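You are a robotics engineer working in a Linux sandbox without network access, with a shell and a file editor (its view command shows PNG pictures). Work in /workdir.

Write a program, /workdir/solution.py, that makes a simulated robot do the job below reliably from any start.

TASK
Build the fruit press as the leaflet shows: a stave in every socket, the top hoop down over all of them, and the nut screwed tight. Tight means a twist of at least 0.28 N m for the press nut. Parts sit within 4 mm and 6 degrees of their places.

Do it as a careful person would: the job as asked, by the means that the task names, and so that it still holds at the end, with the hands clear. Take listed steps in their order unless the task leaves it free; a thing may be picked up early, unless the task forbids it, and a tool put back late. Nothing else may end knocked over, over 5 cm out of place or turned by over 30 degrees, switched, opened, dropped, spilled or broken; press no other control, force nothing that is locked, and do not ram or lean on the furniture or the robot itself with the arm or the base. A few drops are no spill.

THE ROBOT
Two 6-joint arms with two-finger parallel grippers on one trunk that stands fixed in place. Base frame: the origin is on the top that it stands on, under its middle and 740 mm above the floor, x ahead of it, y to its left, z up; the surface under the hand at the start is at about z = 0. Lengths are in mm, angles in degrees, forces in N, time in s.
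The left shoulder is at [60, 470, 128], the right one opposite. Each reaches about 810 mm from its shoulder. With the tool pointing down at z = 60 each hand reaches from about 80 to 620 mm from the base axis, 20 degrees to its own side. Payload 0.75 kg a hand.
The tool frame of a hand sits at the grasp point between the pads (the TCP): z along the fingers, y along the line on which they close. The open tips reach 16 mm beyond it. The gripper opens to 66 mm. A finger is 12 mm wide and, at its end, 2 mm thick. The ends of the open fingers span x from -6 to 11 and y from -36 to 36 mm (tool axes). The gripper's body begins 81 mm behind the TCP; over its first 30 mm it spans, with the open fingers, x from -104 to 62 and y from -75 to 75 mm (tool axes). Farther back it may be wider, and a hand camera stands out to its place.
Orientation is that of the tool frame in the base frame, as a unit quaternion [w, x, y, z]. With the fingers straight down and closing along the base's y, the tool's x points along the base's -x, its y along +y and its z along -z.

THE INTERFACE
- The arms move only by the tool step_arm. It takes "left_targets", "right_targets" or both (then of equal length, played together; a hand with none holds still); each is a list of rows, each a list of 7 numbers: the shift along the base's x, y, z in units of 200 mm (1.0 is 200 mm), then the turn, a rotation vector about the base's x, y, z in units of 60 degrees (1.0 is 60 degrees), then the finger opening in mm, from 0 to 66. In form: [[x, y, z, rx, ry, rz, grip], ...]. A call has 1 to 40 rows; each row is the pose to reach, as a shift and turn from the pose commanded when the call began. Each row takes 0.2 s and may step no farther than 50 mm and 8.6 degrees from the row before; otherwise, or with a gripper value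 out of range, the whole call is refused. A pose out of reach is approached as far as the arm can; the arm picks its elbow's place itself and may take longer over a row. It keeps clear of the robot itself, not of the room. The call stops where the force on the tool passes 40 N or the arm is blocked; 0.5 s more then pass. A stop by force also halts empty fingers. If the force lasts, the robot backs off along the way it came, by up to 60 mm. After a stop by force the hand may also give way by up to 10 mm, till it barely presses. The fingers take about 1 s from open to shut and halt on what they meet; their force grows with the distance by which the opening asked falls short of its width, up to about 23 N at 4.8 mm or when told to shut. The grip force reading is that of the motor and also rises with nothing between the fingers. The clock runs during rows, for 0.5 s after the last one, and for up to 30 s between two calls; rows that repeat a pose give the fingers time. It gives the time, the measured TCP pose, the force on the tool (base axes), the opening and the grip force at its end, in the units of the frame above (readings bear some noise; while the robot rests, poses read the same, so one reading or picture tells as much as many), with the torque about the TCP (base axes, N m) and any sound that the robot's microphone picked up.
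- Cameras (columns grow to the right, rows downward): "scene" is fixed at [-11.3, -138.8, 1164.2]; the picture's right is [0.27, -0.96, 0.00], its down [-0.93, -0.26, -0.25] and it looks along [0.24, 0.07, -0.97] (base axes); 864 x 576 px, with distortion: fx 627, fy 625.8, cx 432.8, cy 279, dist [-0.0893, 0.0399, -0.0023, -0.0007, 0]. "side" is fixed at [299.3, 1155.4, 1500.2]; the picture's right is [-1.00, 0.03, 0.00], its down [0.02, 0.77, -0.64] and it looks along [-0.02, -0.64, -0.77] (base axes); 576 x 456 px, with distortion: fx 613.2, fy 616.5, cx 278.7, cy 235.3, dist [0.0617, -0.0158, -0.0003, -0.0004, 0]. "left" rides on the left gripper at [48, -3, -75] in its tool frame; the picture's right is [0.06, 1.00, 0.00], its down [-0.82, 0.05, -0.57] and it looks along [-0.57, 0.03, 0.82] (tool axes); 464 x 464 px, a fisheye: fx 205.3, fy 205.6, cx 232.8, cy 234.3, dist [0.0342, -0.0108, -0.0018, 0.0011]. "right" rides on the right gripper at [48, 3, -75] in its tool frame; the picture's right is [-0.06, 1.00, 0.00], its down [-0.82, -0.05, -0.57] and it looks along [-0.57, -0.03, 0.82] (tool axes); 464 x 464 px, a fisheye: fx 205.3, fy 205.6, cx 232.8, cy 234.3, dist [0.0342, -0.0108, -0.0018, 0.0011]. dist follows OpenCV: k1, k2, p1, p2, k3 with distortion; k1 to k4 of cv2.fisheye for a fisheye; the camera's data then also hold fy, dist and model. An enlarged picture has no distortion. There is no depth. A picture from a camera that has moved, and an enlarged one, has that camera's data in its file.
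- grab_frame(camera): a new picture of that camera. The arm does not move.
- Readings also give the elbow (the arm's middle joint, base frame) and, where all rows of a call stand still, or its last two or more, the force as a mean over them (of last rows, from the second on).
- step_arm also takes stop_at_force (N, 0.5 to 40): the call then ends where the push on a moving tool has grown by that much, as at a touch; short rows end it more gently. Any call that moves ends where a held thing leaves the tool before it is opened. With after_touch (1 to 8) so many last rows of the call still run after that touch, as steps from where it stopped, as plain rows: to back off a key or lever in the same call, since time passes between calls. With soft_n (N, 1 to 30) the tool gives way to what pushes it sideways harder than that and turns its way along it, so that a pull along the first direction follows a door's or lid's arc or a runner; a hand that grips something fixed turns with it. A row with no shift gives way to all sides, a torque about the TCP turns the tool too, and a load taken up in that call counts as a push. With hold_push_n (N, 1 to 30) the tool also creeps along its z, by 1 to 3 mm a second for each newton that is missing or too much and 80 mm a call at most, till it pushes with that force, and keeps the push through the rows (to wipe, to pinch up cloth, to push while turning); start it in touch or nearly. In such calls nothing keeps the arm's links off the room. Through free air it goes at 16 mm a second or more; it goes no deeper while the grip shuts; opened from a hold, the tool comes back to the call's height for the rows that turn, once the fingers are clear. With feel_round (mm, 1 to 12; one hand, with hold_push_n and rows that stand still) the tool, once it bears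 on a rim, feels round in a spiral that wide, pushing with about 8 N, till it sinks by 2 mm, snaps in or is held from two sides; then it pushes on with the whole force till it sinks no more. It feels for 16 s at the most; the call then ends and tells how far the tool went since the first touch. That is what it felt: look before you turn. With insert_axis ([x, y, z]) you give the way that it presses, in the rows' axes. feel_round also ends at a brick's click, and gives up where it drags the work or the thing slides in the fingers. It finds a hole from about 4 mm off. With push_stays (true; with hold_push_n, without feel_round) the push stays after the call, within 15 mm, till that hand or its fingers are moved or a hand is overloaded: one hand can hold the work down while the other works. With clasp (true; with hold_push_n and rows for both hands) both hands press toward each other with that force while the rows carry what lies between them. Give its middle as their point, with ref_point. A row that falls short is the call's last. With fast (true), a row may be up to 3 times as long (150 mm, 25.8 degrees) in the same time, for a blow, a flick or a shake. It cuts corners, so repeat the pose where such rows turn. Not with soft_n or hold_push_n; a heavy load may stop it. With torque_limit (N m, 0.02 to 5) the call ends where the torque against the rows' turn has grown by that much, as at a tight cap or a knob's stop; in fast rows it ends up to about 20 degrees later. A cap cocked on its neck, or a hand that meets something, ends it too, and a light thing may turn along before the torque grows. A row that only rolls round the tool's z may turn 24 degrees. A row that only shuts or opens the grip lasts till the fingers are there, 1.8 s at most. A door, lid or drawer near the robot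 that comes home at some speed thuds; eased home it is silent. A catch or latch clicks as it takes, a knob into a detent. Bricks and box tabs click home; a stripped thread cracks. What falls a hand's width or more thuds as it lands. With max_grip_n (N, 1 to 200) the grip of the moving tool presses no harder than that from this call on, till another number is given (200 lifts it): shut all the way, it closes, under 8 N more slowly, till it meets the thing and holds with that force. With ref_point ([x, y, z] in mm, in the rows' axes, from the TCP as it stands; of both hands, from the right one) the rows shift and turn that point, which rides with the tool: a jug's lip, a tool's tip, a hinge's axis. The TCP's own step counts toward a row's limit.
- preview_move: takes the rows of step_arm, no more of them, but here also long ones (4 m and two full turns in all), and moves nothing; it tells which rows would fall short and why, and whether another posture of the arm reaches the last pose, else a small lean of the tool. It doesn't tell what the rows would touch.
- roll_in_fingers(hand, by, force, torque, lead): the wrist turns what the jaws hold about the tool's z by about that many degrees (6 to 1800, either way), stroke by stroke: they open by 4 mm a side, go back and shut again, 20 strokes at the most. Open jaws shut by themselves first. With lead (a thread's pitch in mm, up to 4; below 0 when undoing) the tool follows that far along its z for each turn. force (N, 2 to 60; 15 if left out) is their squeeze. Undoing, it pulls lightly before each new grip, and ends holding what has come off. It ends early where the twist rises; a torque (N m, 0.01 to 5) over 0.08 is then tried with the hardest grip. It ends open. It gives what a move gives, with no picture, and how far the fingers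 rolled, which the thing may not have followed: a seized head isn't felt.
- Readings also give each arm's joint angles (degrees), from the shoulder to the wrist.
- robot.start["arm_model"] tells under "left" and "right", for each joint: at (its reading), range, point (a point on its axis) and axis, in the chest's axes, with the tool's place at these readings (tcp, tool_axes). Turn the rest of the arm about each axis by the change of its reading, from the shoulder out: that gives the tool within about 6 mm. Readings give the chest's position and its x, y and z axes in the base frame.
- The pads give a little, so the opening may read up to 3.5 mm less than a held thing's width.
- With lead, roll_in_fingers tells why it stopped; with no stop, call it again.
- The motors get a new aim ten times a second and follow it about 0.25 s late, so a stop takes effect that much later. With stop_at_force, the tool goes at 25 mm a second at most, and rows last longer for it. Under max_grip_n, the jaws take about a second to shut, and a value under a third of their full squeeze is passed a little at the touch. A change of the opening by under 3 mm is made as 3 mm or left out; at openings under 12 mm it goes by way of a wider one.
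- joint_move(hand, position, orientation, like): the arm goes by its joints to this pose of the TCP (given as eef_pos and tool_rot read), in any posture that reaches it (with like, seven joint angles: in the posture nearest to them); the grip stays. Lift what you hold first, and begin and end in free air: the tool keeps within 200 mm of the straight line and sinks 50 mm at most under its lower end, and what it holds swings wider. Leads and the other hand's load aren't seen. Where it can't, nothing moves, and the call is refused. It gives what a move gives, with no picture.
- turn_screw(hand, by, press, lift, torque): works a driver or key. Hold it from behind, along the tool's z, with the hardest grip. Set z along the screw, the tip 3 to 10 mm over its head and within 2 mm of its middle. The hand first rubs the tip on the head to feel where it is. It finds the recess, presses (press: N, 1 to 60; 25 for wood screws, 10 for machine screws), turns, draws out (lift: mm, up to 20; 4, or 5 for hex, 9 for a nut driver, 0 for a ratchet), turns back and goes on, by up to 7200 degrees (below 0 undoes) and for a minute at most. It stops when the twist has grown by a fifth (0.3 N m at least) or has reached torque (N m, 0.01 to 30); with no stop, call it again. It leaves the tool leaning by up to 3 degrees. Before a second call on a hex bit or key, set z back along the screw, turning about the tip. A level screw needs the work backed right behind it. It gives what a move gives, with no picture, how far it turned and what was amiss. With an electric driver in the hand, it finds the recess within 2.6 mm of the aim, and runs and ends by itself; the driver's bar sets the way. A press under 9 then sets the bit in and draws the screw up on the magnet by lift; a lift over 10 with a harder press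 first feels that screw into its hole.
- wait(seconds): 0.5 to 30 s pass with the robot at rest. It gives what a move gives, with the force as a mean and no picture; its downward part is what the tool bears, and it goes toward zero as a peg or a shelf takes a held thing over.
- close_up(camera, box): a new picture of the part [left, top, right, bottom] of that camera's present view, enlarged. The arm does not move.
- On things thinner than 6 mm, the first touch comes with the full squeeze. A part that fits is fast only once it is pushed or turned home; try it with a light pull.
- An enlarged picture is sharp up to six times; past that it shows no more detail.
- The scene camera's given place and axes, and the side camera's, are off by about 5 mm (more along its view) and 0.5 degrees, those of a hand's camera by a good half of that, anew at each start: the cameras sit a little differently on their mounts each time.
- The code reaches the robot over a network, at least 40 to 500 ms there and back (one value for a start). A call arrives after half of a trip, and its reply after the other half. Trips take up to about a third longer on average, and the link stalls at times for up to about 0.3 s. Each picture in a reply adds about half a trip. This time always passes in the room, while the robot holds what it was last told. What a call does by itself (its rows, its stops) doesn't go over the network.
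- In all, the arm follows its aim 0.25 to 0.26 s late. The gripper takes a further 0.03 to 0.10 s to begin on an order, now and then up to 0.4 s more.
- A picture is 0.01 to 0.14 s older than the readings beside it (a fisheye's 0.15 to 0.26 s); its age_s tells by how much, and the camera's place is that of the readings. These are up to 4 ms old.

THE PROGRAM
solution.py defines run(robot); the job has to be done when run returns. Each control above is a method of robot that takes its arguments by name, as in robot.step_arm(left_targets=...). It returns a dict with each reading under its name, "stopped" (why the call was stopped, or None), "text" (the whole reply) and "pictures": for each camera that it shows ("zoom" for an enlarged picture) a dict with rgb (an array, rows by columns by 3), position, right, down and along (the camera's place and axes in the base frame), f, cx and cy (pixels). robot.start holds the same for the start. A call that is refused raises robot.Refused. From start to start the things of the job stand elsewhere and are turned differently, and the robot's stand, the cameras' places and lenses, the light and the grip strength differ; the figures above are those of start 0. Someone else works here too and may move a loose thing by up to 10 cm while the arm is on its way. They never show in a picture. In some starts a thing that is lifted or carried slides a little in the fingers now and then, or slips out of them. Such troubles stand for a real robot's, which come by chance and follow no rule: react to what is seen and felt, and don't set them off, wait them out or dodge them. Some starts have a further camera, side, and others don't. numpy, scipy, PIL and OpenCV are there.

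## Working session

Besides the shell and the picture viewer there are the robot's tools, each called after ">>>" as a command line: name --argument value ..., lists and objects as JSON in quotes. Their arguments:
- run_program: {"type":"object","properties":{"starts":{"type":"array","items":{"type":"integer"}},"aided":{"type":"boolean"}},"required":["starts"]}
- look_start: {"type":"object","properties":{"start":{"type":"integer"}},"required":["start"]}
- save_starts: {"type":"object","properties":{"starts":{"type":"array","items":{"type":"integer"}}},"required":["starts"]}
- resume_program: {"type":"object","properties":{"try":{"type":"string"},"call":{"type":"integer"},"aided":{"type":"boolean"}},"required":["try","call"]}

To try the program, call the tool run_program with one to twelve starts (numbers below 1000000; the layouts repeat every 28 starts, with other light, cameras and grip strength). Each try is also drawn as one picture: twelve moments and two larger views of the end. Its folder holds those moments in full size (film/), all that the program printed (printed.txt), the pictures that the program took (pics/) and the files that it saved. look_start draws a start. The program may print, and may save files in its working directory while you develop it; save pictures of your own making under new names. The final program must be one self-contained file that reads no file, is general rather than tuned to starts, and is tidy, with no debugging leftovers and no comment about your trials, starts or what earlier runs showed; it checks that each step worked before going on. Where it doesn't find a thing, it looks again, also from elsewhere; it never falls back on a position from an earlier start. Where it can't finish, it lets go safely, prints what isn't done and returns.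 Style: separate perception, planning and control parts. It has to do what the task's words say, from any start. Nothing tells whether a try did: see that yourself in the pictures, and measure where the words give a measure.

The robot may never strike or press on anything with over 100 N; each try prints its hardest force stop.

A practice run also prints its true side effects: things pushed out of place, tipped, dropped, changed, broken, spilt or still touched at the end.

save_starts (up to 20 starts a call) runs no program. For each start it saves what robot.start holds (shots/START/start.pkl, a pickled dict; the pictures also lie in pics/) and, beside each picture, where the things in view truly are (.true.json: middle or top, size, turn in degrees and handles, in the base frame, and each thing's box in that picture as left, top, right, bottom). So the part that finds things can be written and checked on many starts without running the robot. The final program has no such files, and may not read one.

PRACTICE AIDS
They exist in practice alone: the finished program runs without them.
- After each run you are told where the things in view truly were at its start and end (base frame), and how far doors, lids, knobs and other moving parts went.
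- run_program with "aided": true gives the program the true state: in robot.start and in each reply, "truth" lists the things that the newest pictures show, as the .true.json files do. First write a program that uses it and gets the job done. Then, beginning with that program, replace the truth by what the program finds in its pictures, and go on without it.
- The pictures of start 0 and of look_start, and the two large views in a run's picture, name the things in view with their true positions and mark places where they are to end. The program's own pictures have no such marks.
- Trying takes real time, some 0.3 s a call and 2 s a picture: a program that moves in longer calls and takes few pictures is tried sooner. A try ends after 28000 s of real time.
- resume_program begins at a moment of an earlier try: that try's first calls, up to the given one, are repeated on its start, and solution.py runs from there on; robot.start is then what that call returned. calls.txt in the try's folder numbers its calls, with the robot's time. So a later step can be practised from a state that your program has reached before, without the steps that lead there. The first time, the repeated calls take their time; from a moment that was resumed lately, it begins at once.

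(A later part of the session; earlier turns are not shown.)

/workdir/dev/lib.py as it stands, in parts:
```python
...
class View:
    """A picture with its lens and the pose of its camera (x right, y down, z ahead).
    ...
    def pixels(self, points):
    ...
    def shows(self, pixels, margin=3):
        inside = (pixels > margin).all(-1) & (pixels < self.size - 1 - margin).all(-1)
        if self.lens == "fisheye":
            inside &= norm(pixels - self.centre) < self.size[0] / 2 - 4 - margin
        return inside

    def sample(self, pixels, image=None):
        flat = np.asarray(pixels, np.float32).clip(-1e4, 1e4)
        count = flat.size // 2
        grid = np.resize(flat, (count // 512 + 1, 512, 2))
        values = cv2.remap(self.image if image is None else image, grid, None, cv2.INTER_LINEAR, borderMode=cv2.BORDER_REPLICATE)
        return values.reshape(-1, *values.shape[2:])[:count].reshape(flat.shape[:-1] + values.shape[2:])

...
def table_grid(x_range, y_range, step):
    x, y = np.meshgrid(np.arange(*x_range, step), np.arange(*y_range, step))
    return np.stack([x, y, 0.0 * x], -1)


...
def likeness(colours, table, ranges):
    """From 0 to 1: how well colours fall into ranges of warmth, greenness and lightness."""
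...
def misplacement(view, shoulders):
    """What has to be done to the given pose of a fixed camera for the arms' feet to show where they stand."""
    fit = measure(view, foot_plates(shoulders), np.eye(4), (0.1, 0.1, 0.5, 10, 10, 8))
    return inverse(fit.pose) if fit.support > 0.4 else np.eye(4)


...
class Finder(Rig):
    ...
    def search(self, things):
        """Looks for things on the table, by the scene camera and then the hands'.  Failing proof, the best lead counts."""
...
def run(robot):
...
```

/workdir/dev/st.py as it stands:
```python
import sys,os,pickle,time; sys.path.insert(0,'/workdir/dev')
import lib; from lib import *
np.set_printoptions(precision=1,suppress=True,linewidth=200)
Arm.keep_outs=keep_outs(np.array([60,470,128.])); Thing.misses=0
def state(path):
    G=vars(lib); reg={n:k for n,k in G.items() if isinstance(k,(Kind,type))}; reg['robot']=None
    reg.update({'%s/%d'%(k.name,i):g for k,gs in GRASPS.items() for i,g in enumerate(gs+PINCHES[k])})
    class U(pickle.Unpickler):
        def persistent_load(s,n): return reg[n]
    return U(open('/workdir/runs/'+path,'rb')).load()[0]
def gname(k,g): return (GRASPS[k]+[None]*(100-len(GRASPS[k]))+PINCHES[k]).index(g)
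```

View /workdir/v/a.png

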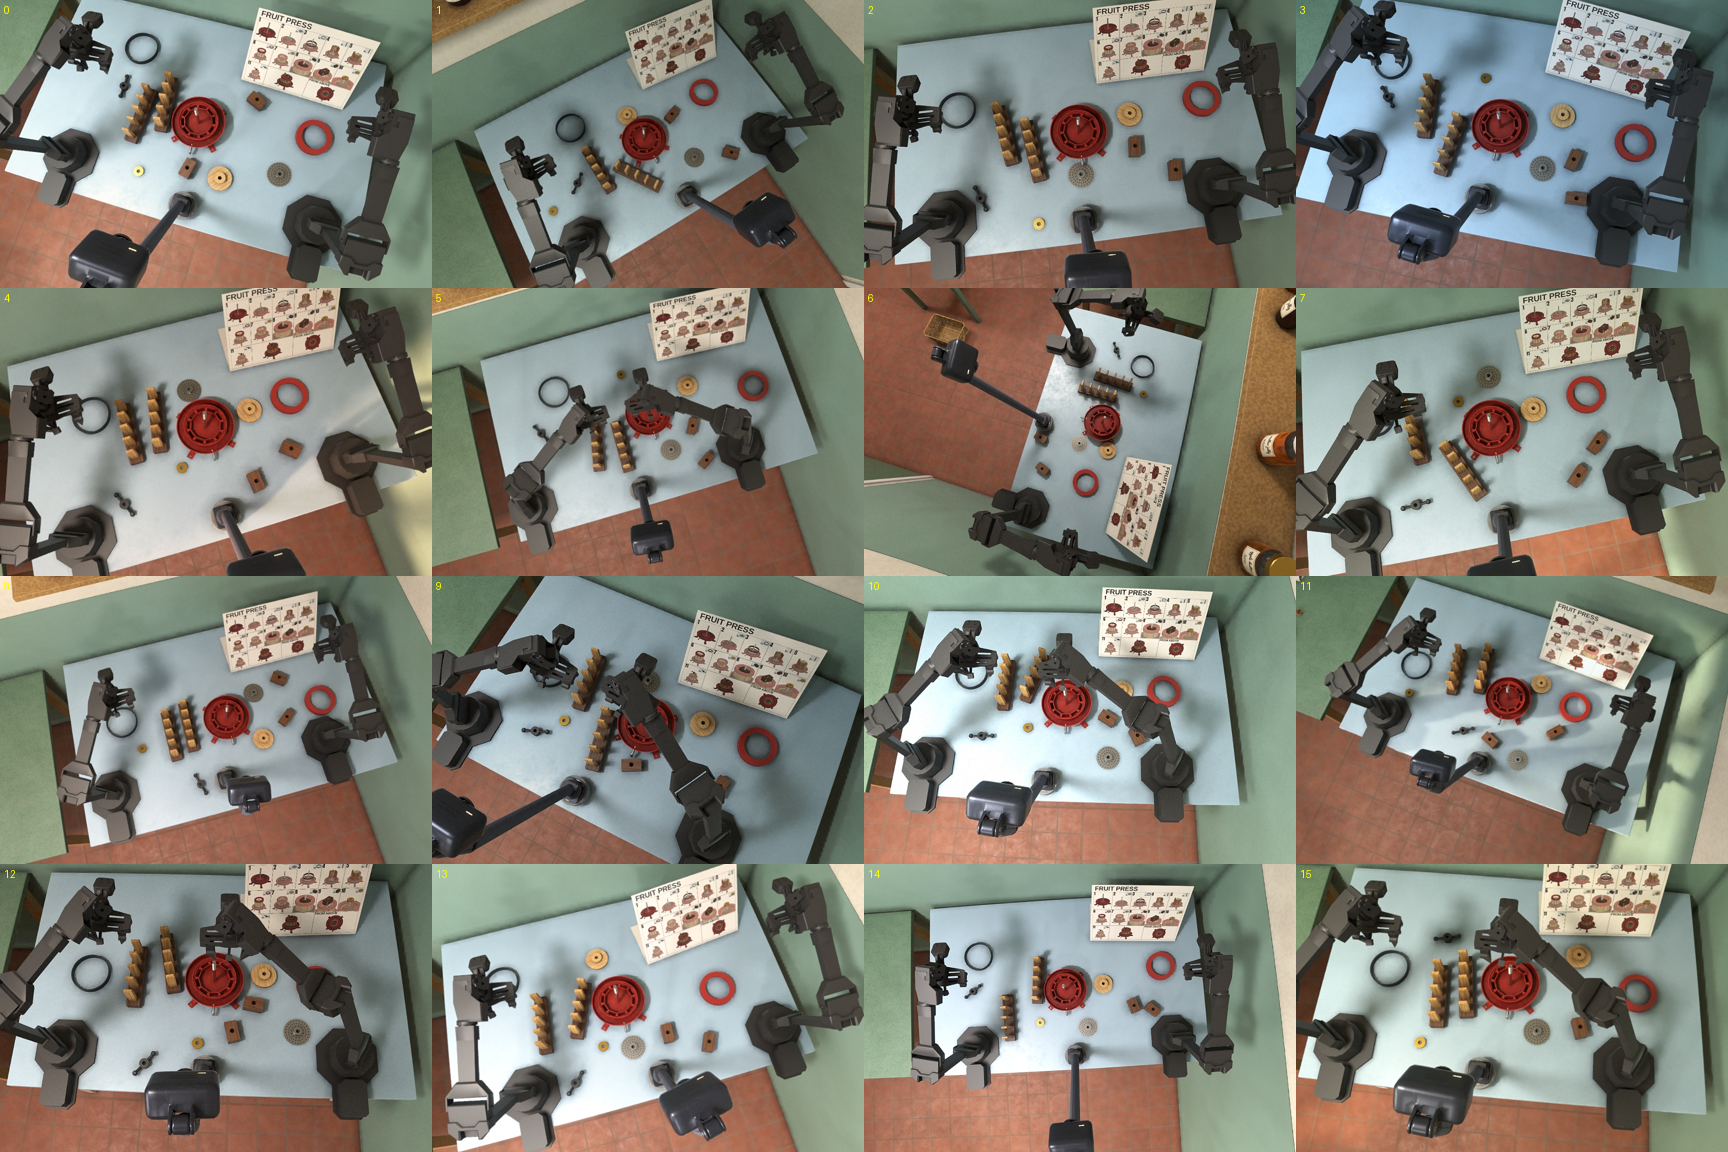

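View /workdir/v/b.png

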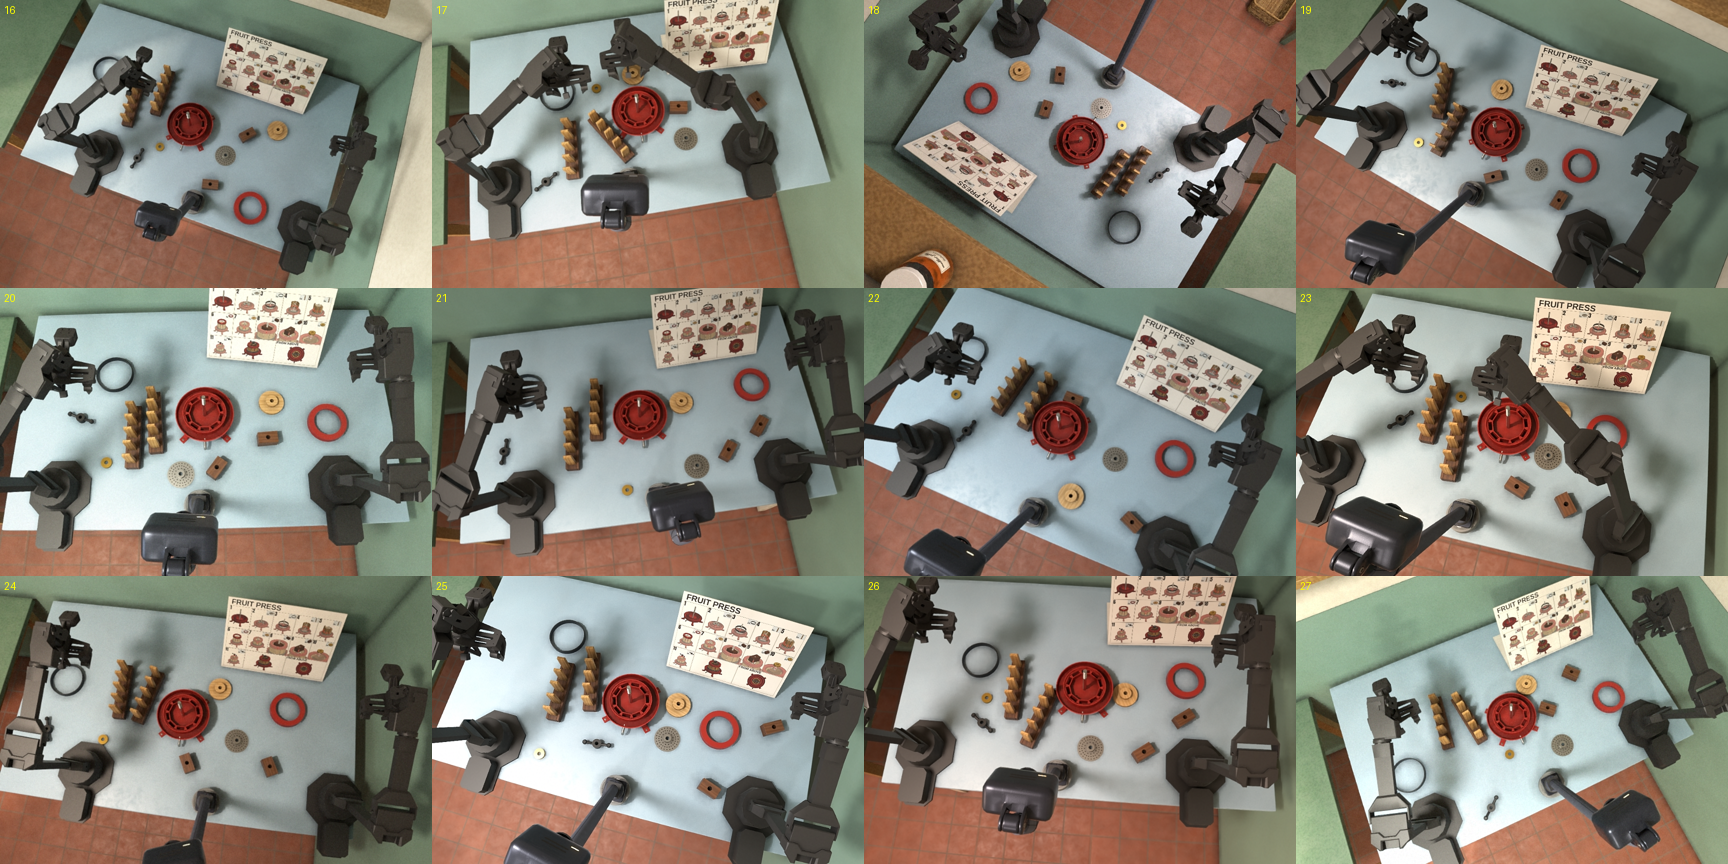

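```bash
cd /workdir; grep -l "upper arm" runs/*/printed.txt runs/*/log.txt 2>/dev/null; ls runs/042_start523532/pics | head -5; cat runs/042_start523532/pics/$(ls runs/042_start523532/pics | grep json | head -1) | head -c 900; echo; ls runs/042_start523532/pics | grep -c scene;  ls runs/042_start523532/pics | grep scene | head; head -c 1200 shots/16/pics/000_scene.true.json; head -12 runs/042_start523532/calls.txt | cut -c1-200; ls -d runs/0[23]* | tr '\n' ' '
```

```text
runs/042_start523532/printed.txt
000_left.json
000_left.png
000_right.json
000_right.png
000_scene.json
{"position": [301.2, 451.5, 378.2], "right": [-0.0616, 0.9981, 0.0037], "down": [0.8208, 0.0486, 0.5692], "along": [0.568, 0.0381, -0.8221], "f": 205.3, "cx": 232.8, "cy": 234.3, "fy": 205.6, "dist": [0.0342, -0.0108, -0.0018, 0.0011], "model": "fisheye", "age_s": 0.191}
28
000_scene.json
000_scene.png
006_scene.json
006_scene.png
428_scene.json
428_scene.png
434_scene.json
434_scene.png
441_scene.json
441_scene.png
{"time_s": 0.0, "things": [{"name": "strainer disc", "centre": [241.0, -60.0, 8.0], "size": [92.0, 92.0, 15.0], "yaw": -94.0, "tilt": 0, "foot_top_z": [0.0, 15.0], "box": [430, 291, 472, 332]}, {"name": "lower hoop", "centre": [442.0, 601.0, 10.0], "size": [137.0, 137.0, 20.0], "yaw": 70.0, "tilt": 0, "foot_top_z": [0.0, 20.0], "box": [186, 112, 237, 160]}, {"name": "top hoop", "centre": [59.0, -234.0, 10.0], "size": [140.0, 140.0, 19.0], "yaw": 14.0, "tilt": 0, "foot_top_z": [0.0, 19.0], "box": [466, 383, 533, 450]}, {"name": "oak stave", "centre": [331.0, 303.0, 61.0], "size": [10.0, 28.0, 110.0], "yaw": 3.0, "tilt": 0, "foot_top_z": [6.0, 116.0], "box": [300, 201, 319, 223]}, {"name": "oak stave", "centre": [376.0, 305.0, 61.0], "size": [10.0, 28.0, 110.0], "yaw": 3.0, "tilt": 0, "foot_top_z":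 [6.0, 116.0], "box": [306, 182, 325, 205]}, {"name": "oak stave", "centre": [421.0, 308.0, 61.0], "size": [10.0, 28.0, 110.0], "yaw": 3.0, "tilt": 0, "foot_top_z": [6.0, 116.0], "box": [313, 164, 332, 187]}, {"name": "oak stave", "centre": [466.0, 310.0, 61.0], "size": [10.0, 28.0, 110.0], "yaw": 3.0, "tilt": 0, "foot_top_z": [6.0, 116.0], "box": [319, 146, 339, 170]}, {"name": "oak stave"1 3.0 s step_arm
2 4.1 s joint_move
3 7.0 s step_arm
4 8.1 s joint_move
5 8.5 s grab_frame
6 11.3 s close_up
7 14.7 s close_up
8 16.9 s close_up
9 19.2 s close_up
10 20.3 s close_up
11 21.7 s close_up
12 23.8 s close_up
runs/020_start22 runs/021_start29 runs/021_start31 runs/021_start32 runs/022_start31 runs/023_start32 runs/024_start32 runs/025_start34 runs/025_start37 runs/025_start38 runs/025_start41 runs/026_start34 runs/027_start34 runs/028_start34 runs/029_start33 runs/029_start39 runs/029_start44 runs/029_start46 runs/029_start50 runs/029_start51 runs/029_start52 runs/029_start55 runs/030_start28 runs/030_start30 runs/030_start35 runs/030_start36 runs/030_start40 runs/030_start42 runs/030_start43 runs/031_start30 runs/032_start30 runs/033_start30 runs/034_start30 runs/035_start45 runs/035_start47 runs/035_start48 runs/035_start49 runs/035_start53 runs/035_start54 runs/035_start58 runs/035_start80 runs/036_start108 runs/036_start73 runs/037_start73 runs/038_start73 runs/039_start132654 runs/039_start181668 runs/039_start30967 runs/039_start610102 runs/039_start628631 runs/039_start747989 runs/039_start793270 runs/039_start855657 runs/039_start858195 runs/039_start860796 runs/039_start900590 runs/039_start962907 
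```

```bash
cd /workdir/dev; cat > /tmp/t.py <<'E'
from st import *
import glob,json,re
from PIL import Image
from multiprocessing import Pool
def load(p):
    d=json.load(open(p[:-4]+'.json')); d['rgb']=np.array(Image.open(p).convert('RGB')); return View(d)
SH=[np.array([60,470,128.]),np.array([60,-470,128.])]
PLAIN=(-0.12,0.15),(-0.04,0.04),(-0.9,0.5)
def job(run):
    ps=[p for p in sorted(glob.glob(run+'/pics/*_scene.png')) if '000_' not in p]
    if not ps: return
    st=int(re.search(r'start(\d+)',run)[1]); L=st%28
    th=json.load(open(f'/workdir/shots/{L}/pics/000_scene.true.json'))['things']
    py=[t for t in th if 'base' in t['name'] or t['name'].endswith('press')]
    v=load(ps[0]); v.camera=misplacement(v,SH)@v.camera
    grid=table_grid((-40,600),(-850,-480),5)
    px=v.pixels(grid)
    share=((likeness(v.sample(px),v.table,PLAIN)>0.5)&v.shows(px)).mean(1)
    ys=grid[:,0,1]
    out=[ys[share>t].min() if (share>t).any() else 0 for t in (0.05,0.1,0.2,0.3)]
    return L,run[-16:],py[0]['centre'][1] if py else [t['name'] for t in th],out,share.max(), v.shows(px).mean(1)[0], ps[0]
runs=[r for r in sorted(glob.glob('/workdir/runs/0[234]*')) if r.split('/')[-1][:3] in('020','021','025','029','030','035','036','039','042')]
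with Pool(8) as P: res=[r for r in P.map(job,runs) if r]
for r in sorted(res,key=lambda r:r[0]): print(r[0],r[1],r[2],np.array(r[3]),np.array(r[3])-r[2] if not isinstance(r[2],list) else '','%.2f %.2f'%r[4:6])
E
export OMP_NUM_THREADS=1 PYTHONPATH=/workdir/dev:$PYTHONPATH; nproc; python3 /tmp/t.py
```

```text
1
0 runs/030_start28 ['strainer disc', 'lower hoop', 'top hoop', 'oak stave', 'oak stave', 'oak stave', 'oak stave', 'oak stave', 'oak stave', 'oak stave', 'oak stave', 'oak stave', 'oak stave', 'press plate', 'press block', 'press block'] [-710. -705. -645. -645.]  0.93 1.00
0 /042_start252560 ['strainer disc', 'lower hoop', 'top hoop', 'oak stave', 'oak stave', 'oak stave', 'oak stave', 'oak stave', 'oak stave', 'oak stave', 'oak stave', 'oak stave', 'oak stave', 'press plate', 'press block', 'press block'] [-705. -705. -650. -650.]  0.98 0.78
1 runs/021_start29 ['strainer disc', 'lower hoop', 'top hoop', 'oak stave', 'oak stave', 'oak stave', 'oak stave', 'oak stave', 'oak stave', 'oak stave', 'oak stave', 'oak stave', 'oak stave', 'press plate', 'press block', 'press block'] [-730. -730. -645. -645.]  0.90 1.00
1 /042_start606845 ['strainer disc', 'lower hoop', 'top hoop', 'oak stave', 'oak stave', 'oak stave', 'oak stave', 'oak stave', 'oak stave', 'oak stave', 'oak stave', 'oak stave', 'oak stave', 'press plate', 'press block', 'press block'] [-660. -650. -650. -650.]  0.91 1.00
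2 runs/030_start30 ['strainer disc', 'lower hoop', 'top hoop', 'oak stave', 'oak stave', 'oak stave', 'oak stave', 'oak stave', 'oak stave', 'oak stave', 'oak stave', 'oak stave', 'oak stave', 'press plate', 'press block', 'press block'] [-810. -740. -695. -695.]  0.92 1.00
2 runs/035_start58 ['strainer disc', 'lower hoop', 'top hoop', 'oak stave', 'oak stave', 'oak stave', 'oak stave', 'oak stave', 'oak stave', 'oak stave', 'oak stave', 'oak stave', 'oak stave', 'press plate', 'press block', 'press block'] [-825. -815. -695. -695.]  0.92 1.00
2 /039_start793270 ['strainer disc', 'lower hoop', 'top hoop', 'oak stave', 'oak stave', 'oak stave', 'oak stave', 'oak stave', 'oak stave', 'oak stave', 'oak stave', 'oak stave', 'oak stave', 'press plate', 'press block', 'press block'] [-695. -695. -695. -695.]  0.77 0.34
3 runs/021_start31 ['strainer disc', 'lower hoop', 'top hoop', 'oak stave', 'oak stave', 'oak stave', 'oak stave', 'oak stave', 'oak stave', 'oak stave', 'oak stave', 'oak stave', 'oak stave', 'press plate', 'press block', 'press block'] [-695. -695. -695. -695.]  0.80 0.05
3 /039_start628631 ['strainer disc', 'lower hoop', 'top hoop', 'oak stave', 'oak stave', 'oak stave', 'oak stave', 'oak stave', 'oak stave', 'oak stave', 'oak stave', 'oak stave', 'oak stave', 'press plate', 'press block', 'press block'] [-850. -810. -695. -695.]  0.96 1.00
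4 runs/021_start32 ['strainer disc', 'lower hoop', 'top hoop', 'oak stave', 'oak stave', 'oak stave', 'oak stave', 'oak stave', 'oak stave', 'oak stave', 'oak stave', 'oak stave', 'oak stave', 'press plate', 'press block', 'press block'] [-700. -695. -695. -695.]  0.86 1.00
4 /039_start181668 ['strainer disc', 'lower hoop', 'top hoop', 'oak stave', 'oak stave', 'oak stave', 'oak stave', 'oak stave', 'oak stave', 'oak stave', 'oak stave', 'oak stave', 'oak stave', 'press plate', 'press block', 'press block'] [-695. -695. -695. -695.]  0.84 1.00
5 runs/029_start33 ['strainer disc', 'lower hoop', 'top hoop', 'oak stave', 'oak stave', 'oak stave', 'oak stave', 'oak stave', 'oak stave', 'oak stave', 'oak stave', 'oak stave', 'oak stave', 'press plate', 'press block', 'press block'] [-795. -795. -795. -795.]  1.00 0.98
5 /039_start855657 ['strainer disc', 'lower hoop', 'top hoop', 'oak stave', 'oak stave', 'oak stave', 'oak stave', 'oak stave', 'oak stave', 'oak stave', 'oak stave', 'oak stave', 'oak stave', 'press plate', 'press block', 'press block'] [-800. -800. -800. -800.]  1.00 1.00
6 runs/025_start34 ['strainer disc', 'lower hoop', 'top hoop', 'oak stave', 'oak stave', 'oak stave', 'oak stave', 'oak stave', 'oak stave', 'oak stave', 'oak stave', 'oak stave', 'oak stave', 'press plate', 'press block', 'press block'] [-760. -595. -595. -595.]  0.79 0.57
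6 /042_start377138 ['strainer disc', 'lower hoop', 'top hoop', 'oak stave', 'oak stave', 'oak stave', 'oak stave', 'oak stave', 'oak stave', 'oak stave', 'oak stave', 'oak stave', 'oak stave', 'press plate', 'press block', 'press block'] [-665. -660. -595. -595.]  0.91 0.79
7 runs/030_start35 ['strainer disc', 'lower hoop', 'top hoop', 'oak stave', 'oak stave', 'oak stave', 'oak stave', 'oak stave', 'oak stave', 'oak stave', 'oak stave', 'oak stave', 'oak stave', 'press plate', 'press block', 'press block'] [-695. -695. -695. -695.]  0.76 0.27
7 /042_start788403 ['strainer disc', 'lower hoop', 'top hoop', 'oak stave', 'oak stave', 'oak stave', 'oak stave', 'oak stave', 'oak stave', 'oak stave', 'oak stave', 'oak stave', 'oak stave', 'press plate', 'press block', 'press block'] [-800. -770. -705. -695.]  0.92 0.91
8 runs/030_start36 ['strainer disc', 'lower hoop', 'top hoop', 'oak stave', 'oak stave', 'oak stave', 'oak stave', 'oak stave', 'oak stave', 'oak stave', 'oak stave', 'oak stave', 'oak stave', 'press plate', 'press block', 'press block'] [-800. -780. -750. -750.]  0.88 0.23
8 /042_start232688 ['strainer disc', 'lower hoop', 'top hoop', 'oak stave', 'oak stave', 'oak stave', 'oak stave', 'oak stave', 'oak stave', 'oak stave', 'oak stave', 'oak stave', 'oak stave', 'press plate', 'press block', 'press block'] [-745. -745. -745. -745.]  0.95 0.16
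9 runs/025_start37 ['strainer disc', 'lower hoop', 'top hoop', 'oak stave', 'oak stave', 'oak stave', 'oak stave', 'oak stave', 'oak stave', 'oak stave', 'oak stave', 'oak stave', 'oak stave', 'press plate', 'press block', 'press block'] [-800. -800. -800. -800.]  0.70 0.44
9 /042_start605201 ['strainer disc', 'lower hoop', 'top hoop', 'oak stave', 'oak stave', 'oak stave', 'oak stave', 'oak stave', 'oak stave', 'oak stave', 'oak stave', 'oak stave', 'oak stave', 'press plate', 'press block', 'press block'] [-850. -850. -795. -795.]  0.97 0.64
10 runs/025_start38 ['strainer disc', 'lower hoop', 'top hoop', 'oak stave', 'oak stave', 'oak stave', 'oak stave', 'oak stave', 'oak stave', 'oak stave', 'oak stave', 'oak stave', 'oak stave', 'press plate', 'press block', 'press block'] [-745. -745. -745. -745.]  0.91 1.00
10 /039_start610102 ['strainer disc', 'lower hoop', 'top hoop', 'oak stave', 'oak stave', 'oak stave', 'oak stave', 'oak stave', 'oak stave', 'oak stave', 'oak stave', 'oak stave', 'oak stave', 'press plate', 'press block', 'press block'] [-745. -745. -745. -745.]  0.91 0.88
11 runs/029_start39 ['strainer disc', 'lower hoop', 'top hoop', 'oak stave', 'oak stave', 'oak stave', 'oak stave', 'oak stave', 'oak stave', 'oak stave', 'oak stave', 'oak stave', 'oak stave', 'press plate', 'press block', 'press block'] [-695. -695. -695. -695.]  0.90 1.00
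12 runs/030_start40 ['strainer disc', 'lower hoop', 'top hoop', 'oak stave', 'oak stave', 'oak stave', 'oak stave', 'oak stave', 'oak stave', 'oak stave', 'oak stave', 'oak stave', 'oak stave', 'press plate', 'press block', 'press block'] [-735. -690. -690. -690.]  0.91 0.76
13 runs/025_start41 ['strainer disc', 'lower hoop', 'top hoop', 'oak stave', 'oak stave', 'oak stave', 'oak stave', 'oak stave', 'oak stave', 'oak stave', 'oak stave', 'oak stave', 'oak stave', 'press plate', 'press block', 'press block'] [-600. -600. -600. -600.]  0.66 0.02
13 /042_start435833 ['strainer disc', 'lower hoop', 'top hoop', 'oak stave', 'oak stave', 'oak stave', 'oak stave', 'oak stave', 'oak stave', 'oak stave', 'oak stave', 'oak stave', 'oak stave', 'press plate', 'press block', 'press block'] [-680. -630. -595. -595.]  0.90 0.00
14 runs/030_start42 ['strainer disc', 'lower hoop', 'top hoop', 'oak stave', 'oak stave', 'oak stave', 'oak stave', 'oak stave', 'oak stave', 'oak stave', 'oak stave', 'oak stave', 'oak stave', 'press plate', 'press block', 'press block'] [-695. -645. -645. -645.]  0.89 0.31
14 /042_start705950 ['strainer disc', 'lower hoop', 'top hoop', 'oak stave', 'oak stave', 'oak stave', 'oak stave', 'oak stave', 'oak stave', 'oak stave', 'oak stave', 'oak stave', 'oak stave', 'press plate', 'press block', 'press block'] [-735. -675. -645. -645.]  0.92 1.00
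15 runs/030_start43 ['strainer disc', 'lower hoop', 'top hoop', 'oak stave', 'oak stave', 'oak stave', 'oak stave', 'oak stave', 'oak stave', 'oak stave', 'oak stave', 'oak stave', 'oak stave', 'press plate', 'press block', 'press block'] [-780. -745. -745. -745.]  0.92 1.00
15 /039_start962907 ['strainer disc', 'lower hoop', 'top hoop', 'oak stave', 'oak stave', 'oak stave', 'oak stave', 'oak stave', 'oak stave', 'oak stave', 'oak stave', 'oak stave', 'oak stave', 'press plate', 'press block', 'press block'] [-790. -790. -750. -750.]  1.00 0.99
16 runs/029_start44 ['strainer disc', 'lower hoop', 'top hoop', 'oak stave', 'oak stave', 'oak stave', 'oak stave', 'oak stave', 'oak stave', 'oak stave', 'oak stave', 'oak stave', 'oak stave', 'press plate', 'press block', 'press block'] [-610. -550. -545. -540.]  0.63 0.00
16 /042_start523532 ['strainer disc', 'lower hoop', 'top hoop', 'oak stave', 'oak stave', 'oak stave', 'oak stave', 'oak stave', 'oak stave', 'oak stave', 'oak stave', 'oak stave', 'oak stave', 'press plate', 'press block', 'press block'] [-705. -690. -545. -545.]  0.72 1.00
17 runs/035_start45 ['strainer disc', 'lower hoop', 'top hoop', 'oak stave', 'oak stave', 'oak stave', 'oak stave', 'oak stave', 'oak stave', 'oak stave', 'oak stave', 'oak stave', 'oak stave', 'press plate', 'press block', 'press block'] [-745. -745. -745. -745.]  1.00 1.00
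17 runs/036_start73 ['strainer disc', 'lower hoop', 'top hoop', 'oak stave', 'oak stave', 'oak stave', 'oak stave', 'oak stave', 'oak stave', 'oak stave', 'oak stave', 'oak stave', 'oak stave', 'press plate', 'press block', 'press block'] [-845. -790. -745. -745.]  0.81 1.00
17 /042_start930485 ['strainer disc', 'lower hoop', 'top hoop', 'oak stave', 'oak stave', 'oak stave', 'oak stave', 'oak stave', 'oak stave', 'oak stave', 'oak stave', 'oak stave', 'oak stave', 'press plate', 'press block', 'press block'] [-805. -805. -805. -745.]  0.98 1.00
18 runs/029_start46 ['strainer disc', 'lower hoop', 'top hoop', 'oak stave', 'oak stave', 'oak stave', 'oak stave', 'oak stave', 'oak stave', 'oak stave', 'oak stave', 'oak stave', 'oak stave', 'press plate', 'press block', 'press block'] [-785. -645. -645. -645.]  0.92 0.67
18 /039_start132654 ['strainer disc', 'lower hoop', 'top hoop', 'oak stave', 'oak stave', 'oak stave', 'oak stave', 'oak stave', 'oak stave', 'oak stave', 'oak stave', 'oak stave', 'oak stave', 'press plate', 'press block', 'press block'] [-730. -680. -645. -645.]  0.91 0.55
19 runs/035_start47 ['strainer disc', 'lower hoop', 'top hoop', 'oak stave', 'oak stave', 'oak stave', 'oak stave', 'oak stave', 'oak stave', 'oak stave', 'oak stave', 'oak stave', 'oak stave', 'press plate', 'press block', 'press block'] [-670. -650. -645. -645.]  0.66 0.49
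19 /042_start985955 ['strainer disc', 'lower hoop', 'top hoop', 'oak stave', 'oak stave', 'oak stave', 'oak stave', 'oak stave', 'oak stave', 'oak stave', 'oak stave', 'oak stave', 'oak stave', 'press plate', 'press block', 'press block'] [-690. -645. -645. -645.]  0.92 1.00
20 runs/035_start48 ['strainer disc', 'lower hoop', 'top hoop', 'oak stave', 'oak stave', 'oak stave', 'oak stave', 'oak stave', 'oak stave', 'oak stave', 'oak stave', 'oak stave', 'oak stave', 'press plate', 'press block', 'press block'] [-755. -750. -700. -700.]  0.91 1.00
20 /039_start860796 ['strainer disc', 'lower hoop', 'top hoop', 'oak stave', 'oak stave', 'oak stave', 'oak stave', 'oak stave', 'oak stave', 'oak stave', 'oak stave', 'oak stave', 'oak stave', 'press plate', 'press block', 'press block'] [-700. -700. -700. -700.]  0.91 1.00
21 runs/035_start49 ['strainer disc', 'lower hoop', 'top hoop', 'oak stave', 'oak stave', 'oak stave', 'oak stave', 'oak stave', 'oak stave', 'oak stave', 'oak stave', 'oak stave', 'oak stave', 'press plate', 'press block', 'press block'] [-745. -645. -645. -645.]  0.91 1.00
22 runs/020_start22 ['strainer disc', 'lower hoop', 'top hoop', 'oak stave', 'oak stave', 'oak stave', 'oak stave', 'oak stave', 'oak stave', 'oak stave', 'oak stave', 'oak stave', 'oak stave', 'press plate', 'press block', 'press block'] [-705. -645. -645. -645.]  0.72 0.47
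22 runs/029_start50 ['strainer disc', 'lower hoop', 'top hoop', 'oak stave', 'oak stave', 'oak stave', 'oak stave', 'oak stave', 'oak stave', 'oak stave', 'oak stave', 'oak stave', 'oak stave', 'press plate', 'press block', 'press block'] [-695. -645. -645. -645.]  0.86 0.00
23 runs/029_start51 ['strainer disc', 'lower hoop', 'top hoop', 'oak stave', 'oak stave', 'oak stave', 'oak stave', 'oak stave', 'oak stave', 'oak stave', 'oak stave', 'oak stave', 'oak stave', 'press plate', 'press block', 'press block'] [-750. -750. -750. -750.]  1.00 0.54
23 /039_start858195 ['strainer disc', 'lower hoop', 'top hoop', 'oak stave', 'oak stave', 'oak stave', 'oak stave', 'oak stave', 'oak stave', 'oak stave', 'oak stave', 'oak stave', 'oak stave', 'press plate', 'press block', 'press block'] [-750. -750. -750. -745.]  1.00 1.00
24 runs/029_start52 ['strainer disc', 'lower hoop', 'top hoop', 'oak stave', 'oak stave', 'oak stave', 'oak stave', 'oak stave', 'oak stave', 'oak stave', 'oak stave', 'oak stave', 'oak stave', 'press plate', 'press block', 'press block'] [-635. -605. -545. -545.]  0.73 0.00
24 runs/035_start80 ['strainer disc', 'lower hoop', 'top hoop', 'oak stave', 'oak stave', 'oak stave', 'oak stave', 'oak stave', 'oak stave', 'oak stave', 'oak stave', 'oak stave', 'oak stave', 'press plate', 'press block', 'press block'] [-740. -710. -675. -630.]  0.73 0.88
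24 uns/036_start108 ['strainer disc', 'lower hoop', 'top hoop', 'oak stave', 'oak stave', 'oak stave', 'oak stave', 'oak stave', 'oak stave', 'oak stave', 'oak stave', 'oak stave', 'oak stave', 'press plate', 'press block', 'press block'] [-615. -545. -545. -545.]  0.71 0.30
24 /042_start501532 ['strainer disc', 'lower hoop', 'top hoop', 'oak stave', 'oak stave', 'oak stave', 'oak stave', 'oak stave', 'oak stave', 'oak stave', 'oak stave', 'oak stave', 'oak stave', 'press plate', 'press block', 'press block'] [-650. -645. -545. -545.]  0.73 0.22
25 runs/035_start53 ['strainer disc', 'lower hoop', 'top hoop', 'oak stave', 'oak stave', 'oak stave', 'oak stave', 'oak stave', 'oak stave', 'oak stave', 'oak stave', 'oak stave', 'oak stave', 'press plate', 'press block', 'press block'] [-650. -650. -650. -650.]  0.73 0.21
25 /039_start747989 ['strainer disc', 'lower hoop', 'top hoop', 'oak stave', 'oak stave', 'oak stave', 'oak stave', 'oak stave', 'oak stave', 'oak stave', 'oak stave', 'oak stave', 'oak stave', 'press plate', 'press block', 'press block'] [-650. -650. -650. -650.]  0.93 1.00
26 runs/035_start54 ['strainer disc', 'lower hoop', 'top hoop', 'oak stave', 'oak stave', 'oak stave', 'oak stave', 'oak stave', 'oak stave', 'oak stave', 'oak stave', 'oak stave', 'oak stave', 'press plate', 'press block', 'press block'] [-745. -745. -745. -745.]  1.00 1.00
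26 /039_start900590 ['strainer disc', 'lower hoop', 'top hoop', 'oak stave', 'oak stave', 'oak stave', 'oak stave', 'oak stave', 'oak stave', 'oak stave', 'oak stave', 'oak stave', 'oak stave', 'press plate', 'press block', 'press block'] [-745. -745. -745. -745.]  1.00 1.00
27 runs/029_start55 ['strainer disc', 'lower hoop', 'top hoop', 'oak stave', 'oak stave', 'oak stave', 'oak stave', 'oak stave', 'oak stave', 'oak stave', 'oak stave', 'oak stave', 'oak stave', 'press plate', 'press block', 'press block'] [-715. -655. -645. -645.]  0.91 0.72
27 s/039_start30967 ['strainer disc', 'lower hoop', 'top hoop', 'oak stave', 'oak stave', 'oak stave', 'oak stave', 'oak stave', 'oak stave', 'oak stave', 'oak stave', 'oak stave', 'oak stave', 'press plate', 'press block', 'press block'] [-690. -650. -650. -650.]  0.92 1.00
```

```bash
cd /workdir/dev; cat > /tmp/t.py <<'E'
from st import *
import glob,json,re
from PIL import Image
def load(p):
    d=json.load(open(p[:-4]+'.json')); d['rgb']=np.array(Image.open(p).convert('RGB')); return View(d)
SH=[np.array([60,470,128.]),np.array([60,-470,128.])]
PLAIN=(-0.12,0.15),(-0.04,0.04),(-1.2,0.5)
EDGE=dict(zip(range(28),[645,645,695,695,695,795,595,695,745,795,745,695,695,595,645,745,545,745,645,645,695,645,645,745,545,645,745,645]))
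def job(run):
    ps=[p for p in sorted(glob.glob(run+'/pics/*_scene.png')) if '000_' not in p]
    if not ps: return
    st=int(re.search(r'start(\d+)',run)[1]); L=st%28
    v=load(ps[0]); v.camera=misplacement(v,SH)@v.camera
    grid=table_grid((150,600),(-850,-480),5)
    px=v.pixels(grid)
    like=likeness(v.sample(px),v.table,PLAIN); sh=v.shows(px)
    step=((like[4:]-like[:-4])*(sh[4:]&sh[:-4])).mean(1)
    ys=grid[2:-2,0,1]; i=step.argmax()
    far=np.abs(ys-ys[i])>25
    return L,run[-16:],ys[i],ys[i]+EDGE[L],step[i],step[far].max()
runs=[r for r in sorted(glob.glob('/workdir/runs/0[234]*')) if r.split('/')[-1][:3] in('020','021','025','029','030','035','036','039','042')]
res=[r for r in map(job,runs) if r]
print(' | '.join('%d %d %.2f %.2f'%(r[0],*r[3:]) for r in sorted(res,key=lambda r:r[0])))
E
export OMP_NUM_THREADS=1 PYTHONPATH=/workdir/dev:$PYTHONPATH; time python3 /tmp/t.py
```

```text
0 0 0.85 0.13 | 0 -15 0.93 0.14 | 1 -5 0.86 0.14 | 1 0 0.79 0.11 | 2 0 0.58 0.13 | 2 0 0.80 0.16 | 2 -10 0.99 0.14 | 3 -10 0.78 0.14 | 3 0 0.69 0.10 | 4 -10 0.85 0.11 | 4 0 0.98 0.09 | 5 0 0.99 0.22 | 5 -10 0.99 0.27 | 6 -10 0.87 0.13 | 6 -5 0.85 0.14 | 7 -10 0.93 0.11 | 7 0 0.51 0.12 | 8 -10 0.80 0.14 | 8 -5 0.96 0.18 | 9 0 0.67 0.09 | 9 -10 0.86 0.06 | 10 -10 0.83 0.13 | 10 -10 0.75 0.14 | 11 -10 0.71 0.13 | 12 0 0.45 0.12 | 13 -10 0.65 0.07 | 13 5 0.80 0.12 | 14 -5 0.55 0.13 | 14 0 0.72 0.16 | 15 0 0.40 0.13 | 15 -10 0.98 0.10 | 16 0 0.26 0.01 | 16 -5 0.97 0.09 | 17 -10 0.93 0.19 | 17 5 0.37 0.13 | 17 -10 0.91 0.19 | 18 5 0.84 0.07 | 18 5 0.69 0.10 | 19 0 0.62 0.12 | 19 -10 0.57 0.11 | 20 -15 0.71 0.11 | 20 -5 0.80 0.14 | 21 -10 0.58 0.11 | 22 -5 0.67 0.10 | 22 -10 0.63 0.12 | 23 -10 0.99 0.12 | 23 -10 0.93 0.10 | 24 0 0.91 0.09 | 24 -5 0.82 0.08 | 24 0 0.84 0.10 | 24 0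 0.90 0.11 | 25 -10 0.66 0.14 | 25 0 0.94 0.07 | 26 -10 1.00 0.17 | 26 5 0.98 0.14 | 27 5 0.49 0.10 | 27 -5 0.83 0.14
real	0m22.692s
user	0m20.861s
sys	0m1.886s
```

```bash
cd /workdir; ls -t dev | head -60 | tr '\n' ' '; echo; grep -l "range(28)" dev/*.py; ls runs/029_start44 | head -40 | tr '\n' ' '; grep -n "MOVE\|CHECKPOINT\|SETBACK" runs/029_start44/log.txt | tail -32 | cut -c1-170
```

```text
lib.py e_nut2.py e_nut.py e_x.py solution_run039.py pics.py src_run039 src_run035 dry.py tplan.py hooks.py st.py e_prev.py src_run029 src_run025 src_run023 leaflets.pkl src_run020 trum.py tsurvey.py brief.sh src_run017 go.sh tfall.py src_run016 sum.sh t10.py e_survey.py dv.py src_run012 t9.py t8.py t7.py t4.py t6.py t5.py ed.py tdiag.py fit7.py fit6.py fit5.py fit4.py t3.py helpers.py tcal.py reach.py tfind.py colstat.py fit3.py fit2.py fit1.py fitgeo.py servo_fit.py plot.py grip_rect.py t2.py t1.py build.py bases.py err2.py 
dev/bases.py
dev/colstat.py
dev/reach.py
dev/t9.py
calls.txt film film.png log.pkl log.txt moves.pkl pics printed.txt solution.py state_123.pkl state_149.pkl state_170.pkl state_191.pkl state_217.pkl state_250.pkl state_273.pkl state_299.pkl state_327.pkl state_352.pkl state_379.pkl state_40.pkl state_401.pkl state_417.pkl state_444.pkl state_471.pkl state_495.pkl state_520.pkl state_545.pkl state_68.pkl state_96.pkl 222:CHECKPOINT call 170
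223:MOVE stave left grasp 3 cost 1.8 drop 0  from [326.6 415.7   6. ] to [17.8 54.8 40. ] (0.9s)
249:CHECKPOINT call 191
250:MOVE stave left grasp 4 cost 1.7 drop 0  from [468.6 313.9   8.7] to [46.6 33.9 40. ] (0.7s)
276:CHECKPOINT call 217
277:MOVE stave left grasp 3 cost 2.2 drop 0  from [284.9 413.7   9.4] to [-17.8  54.8  40. ] (0.7s)
315:CHECKPOINT call 250
316:MOVE stave left grasp 3 cost 2.2 drop 0  from [241.  407.7  10.5] to [-46.6  33.9  40. ] (0.6s)
342:CHECKPOINT call 273
343:MOVE stave left grasp 3 cost 2.0 drop 0  from [371.4 428.2   9.4] to [-17.8 -54.8  40. ] (0.5s)
369:CHECKPOINT call 299
370:MOVE stave left grasp 3 cost 1.9 drop 0  from [511.8 318.5   6.7] to [-57.6   0.   40. ] (0.2s)
396:CHECKPOINT call 327
397:MOVE stave left grasp 3 cost 1.8 drop 0  from [416.2 435.1   9.5] to [-46.6 -33.9  40. ] (0.1s)
423:CHECKPOINT call 352
424:MOVE top hoop left grasp 4 cost 5.9 drop 0  from [  59.6 -233.5    0. ] to [  0.    0.  134.5] (0.6s)
437:SETBACK the left arm was stopped: stopped in row 15 (left hand): the force on the tool passed its limit at 40 N (the readings are from after the stop); the commanded 
453:CHECKPOINT call 379
454:MOVE top hoop left grasp 1 cost 1.3 drop 0  from [532.3 481.    0.4] to [  0.    0.  134.5] (0.4s)
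479:CHECKPOINT call 401
480:MOVE press plate right grasp 1 cost 1.3 drop 0 RELAY from [ 427.4 -242.1    0. ] to [-110.3 -162.8    0. ] (11.8s)
498:CHECKPOINT call 417
499:MOVE press plate left grasp 2 cost 4.1 drop 66  from [200.8 -27.9   3.3] to [ 0.  0. 55.] (7.2s)
526:CHECKPOINT call 444
527:MOVE press block left grasp 4 cost 5.1 drop 24  from [ 93.2 -42.1   0. ] to [ 0.  0. 80.] (1.1s)
552:CHECKPOINT call 471
553:MOVE press block left grasp 7 cost 5.0 drop 0  from [ 357.8 -122.     0. ] to [  0.   0. 119.] (0.3s)
578:CHECKPOINT call 495
579:MOVE washer left grasp 2 cost 2.1 drop 12  from [179.1 226.2   0. ] to [  0.   0. 158.] (1.1s)
605:CHECKPOINT call 520
606:MOVE press nut left grasp 8 cost 2.4 drop 0  from [ 95.7 297.7   0. ] to [  0.   0. 179.] (0.4s)
632:CHECKPOINT call 545
```

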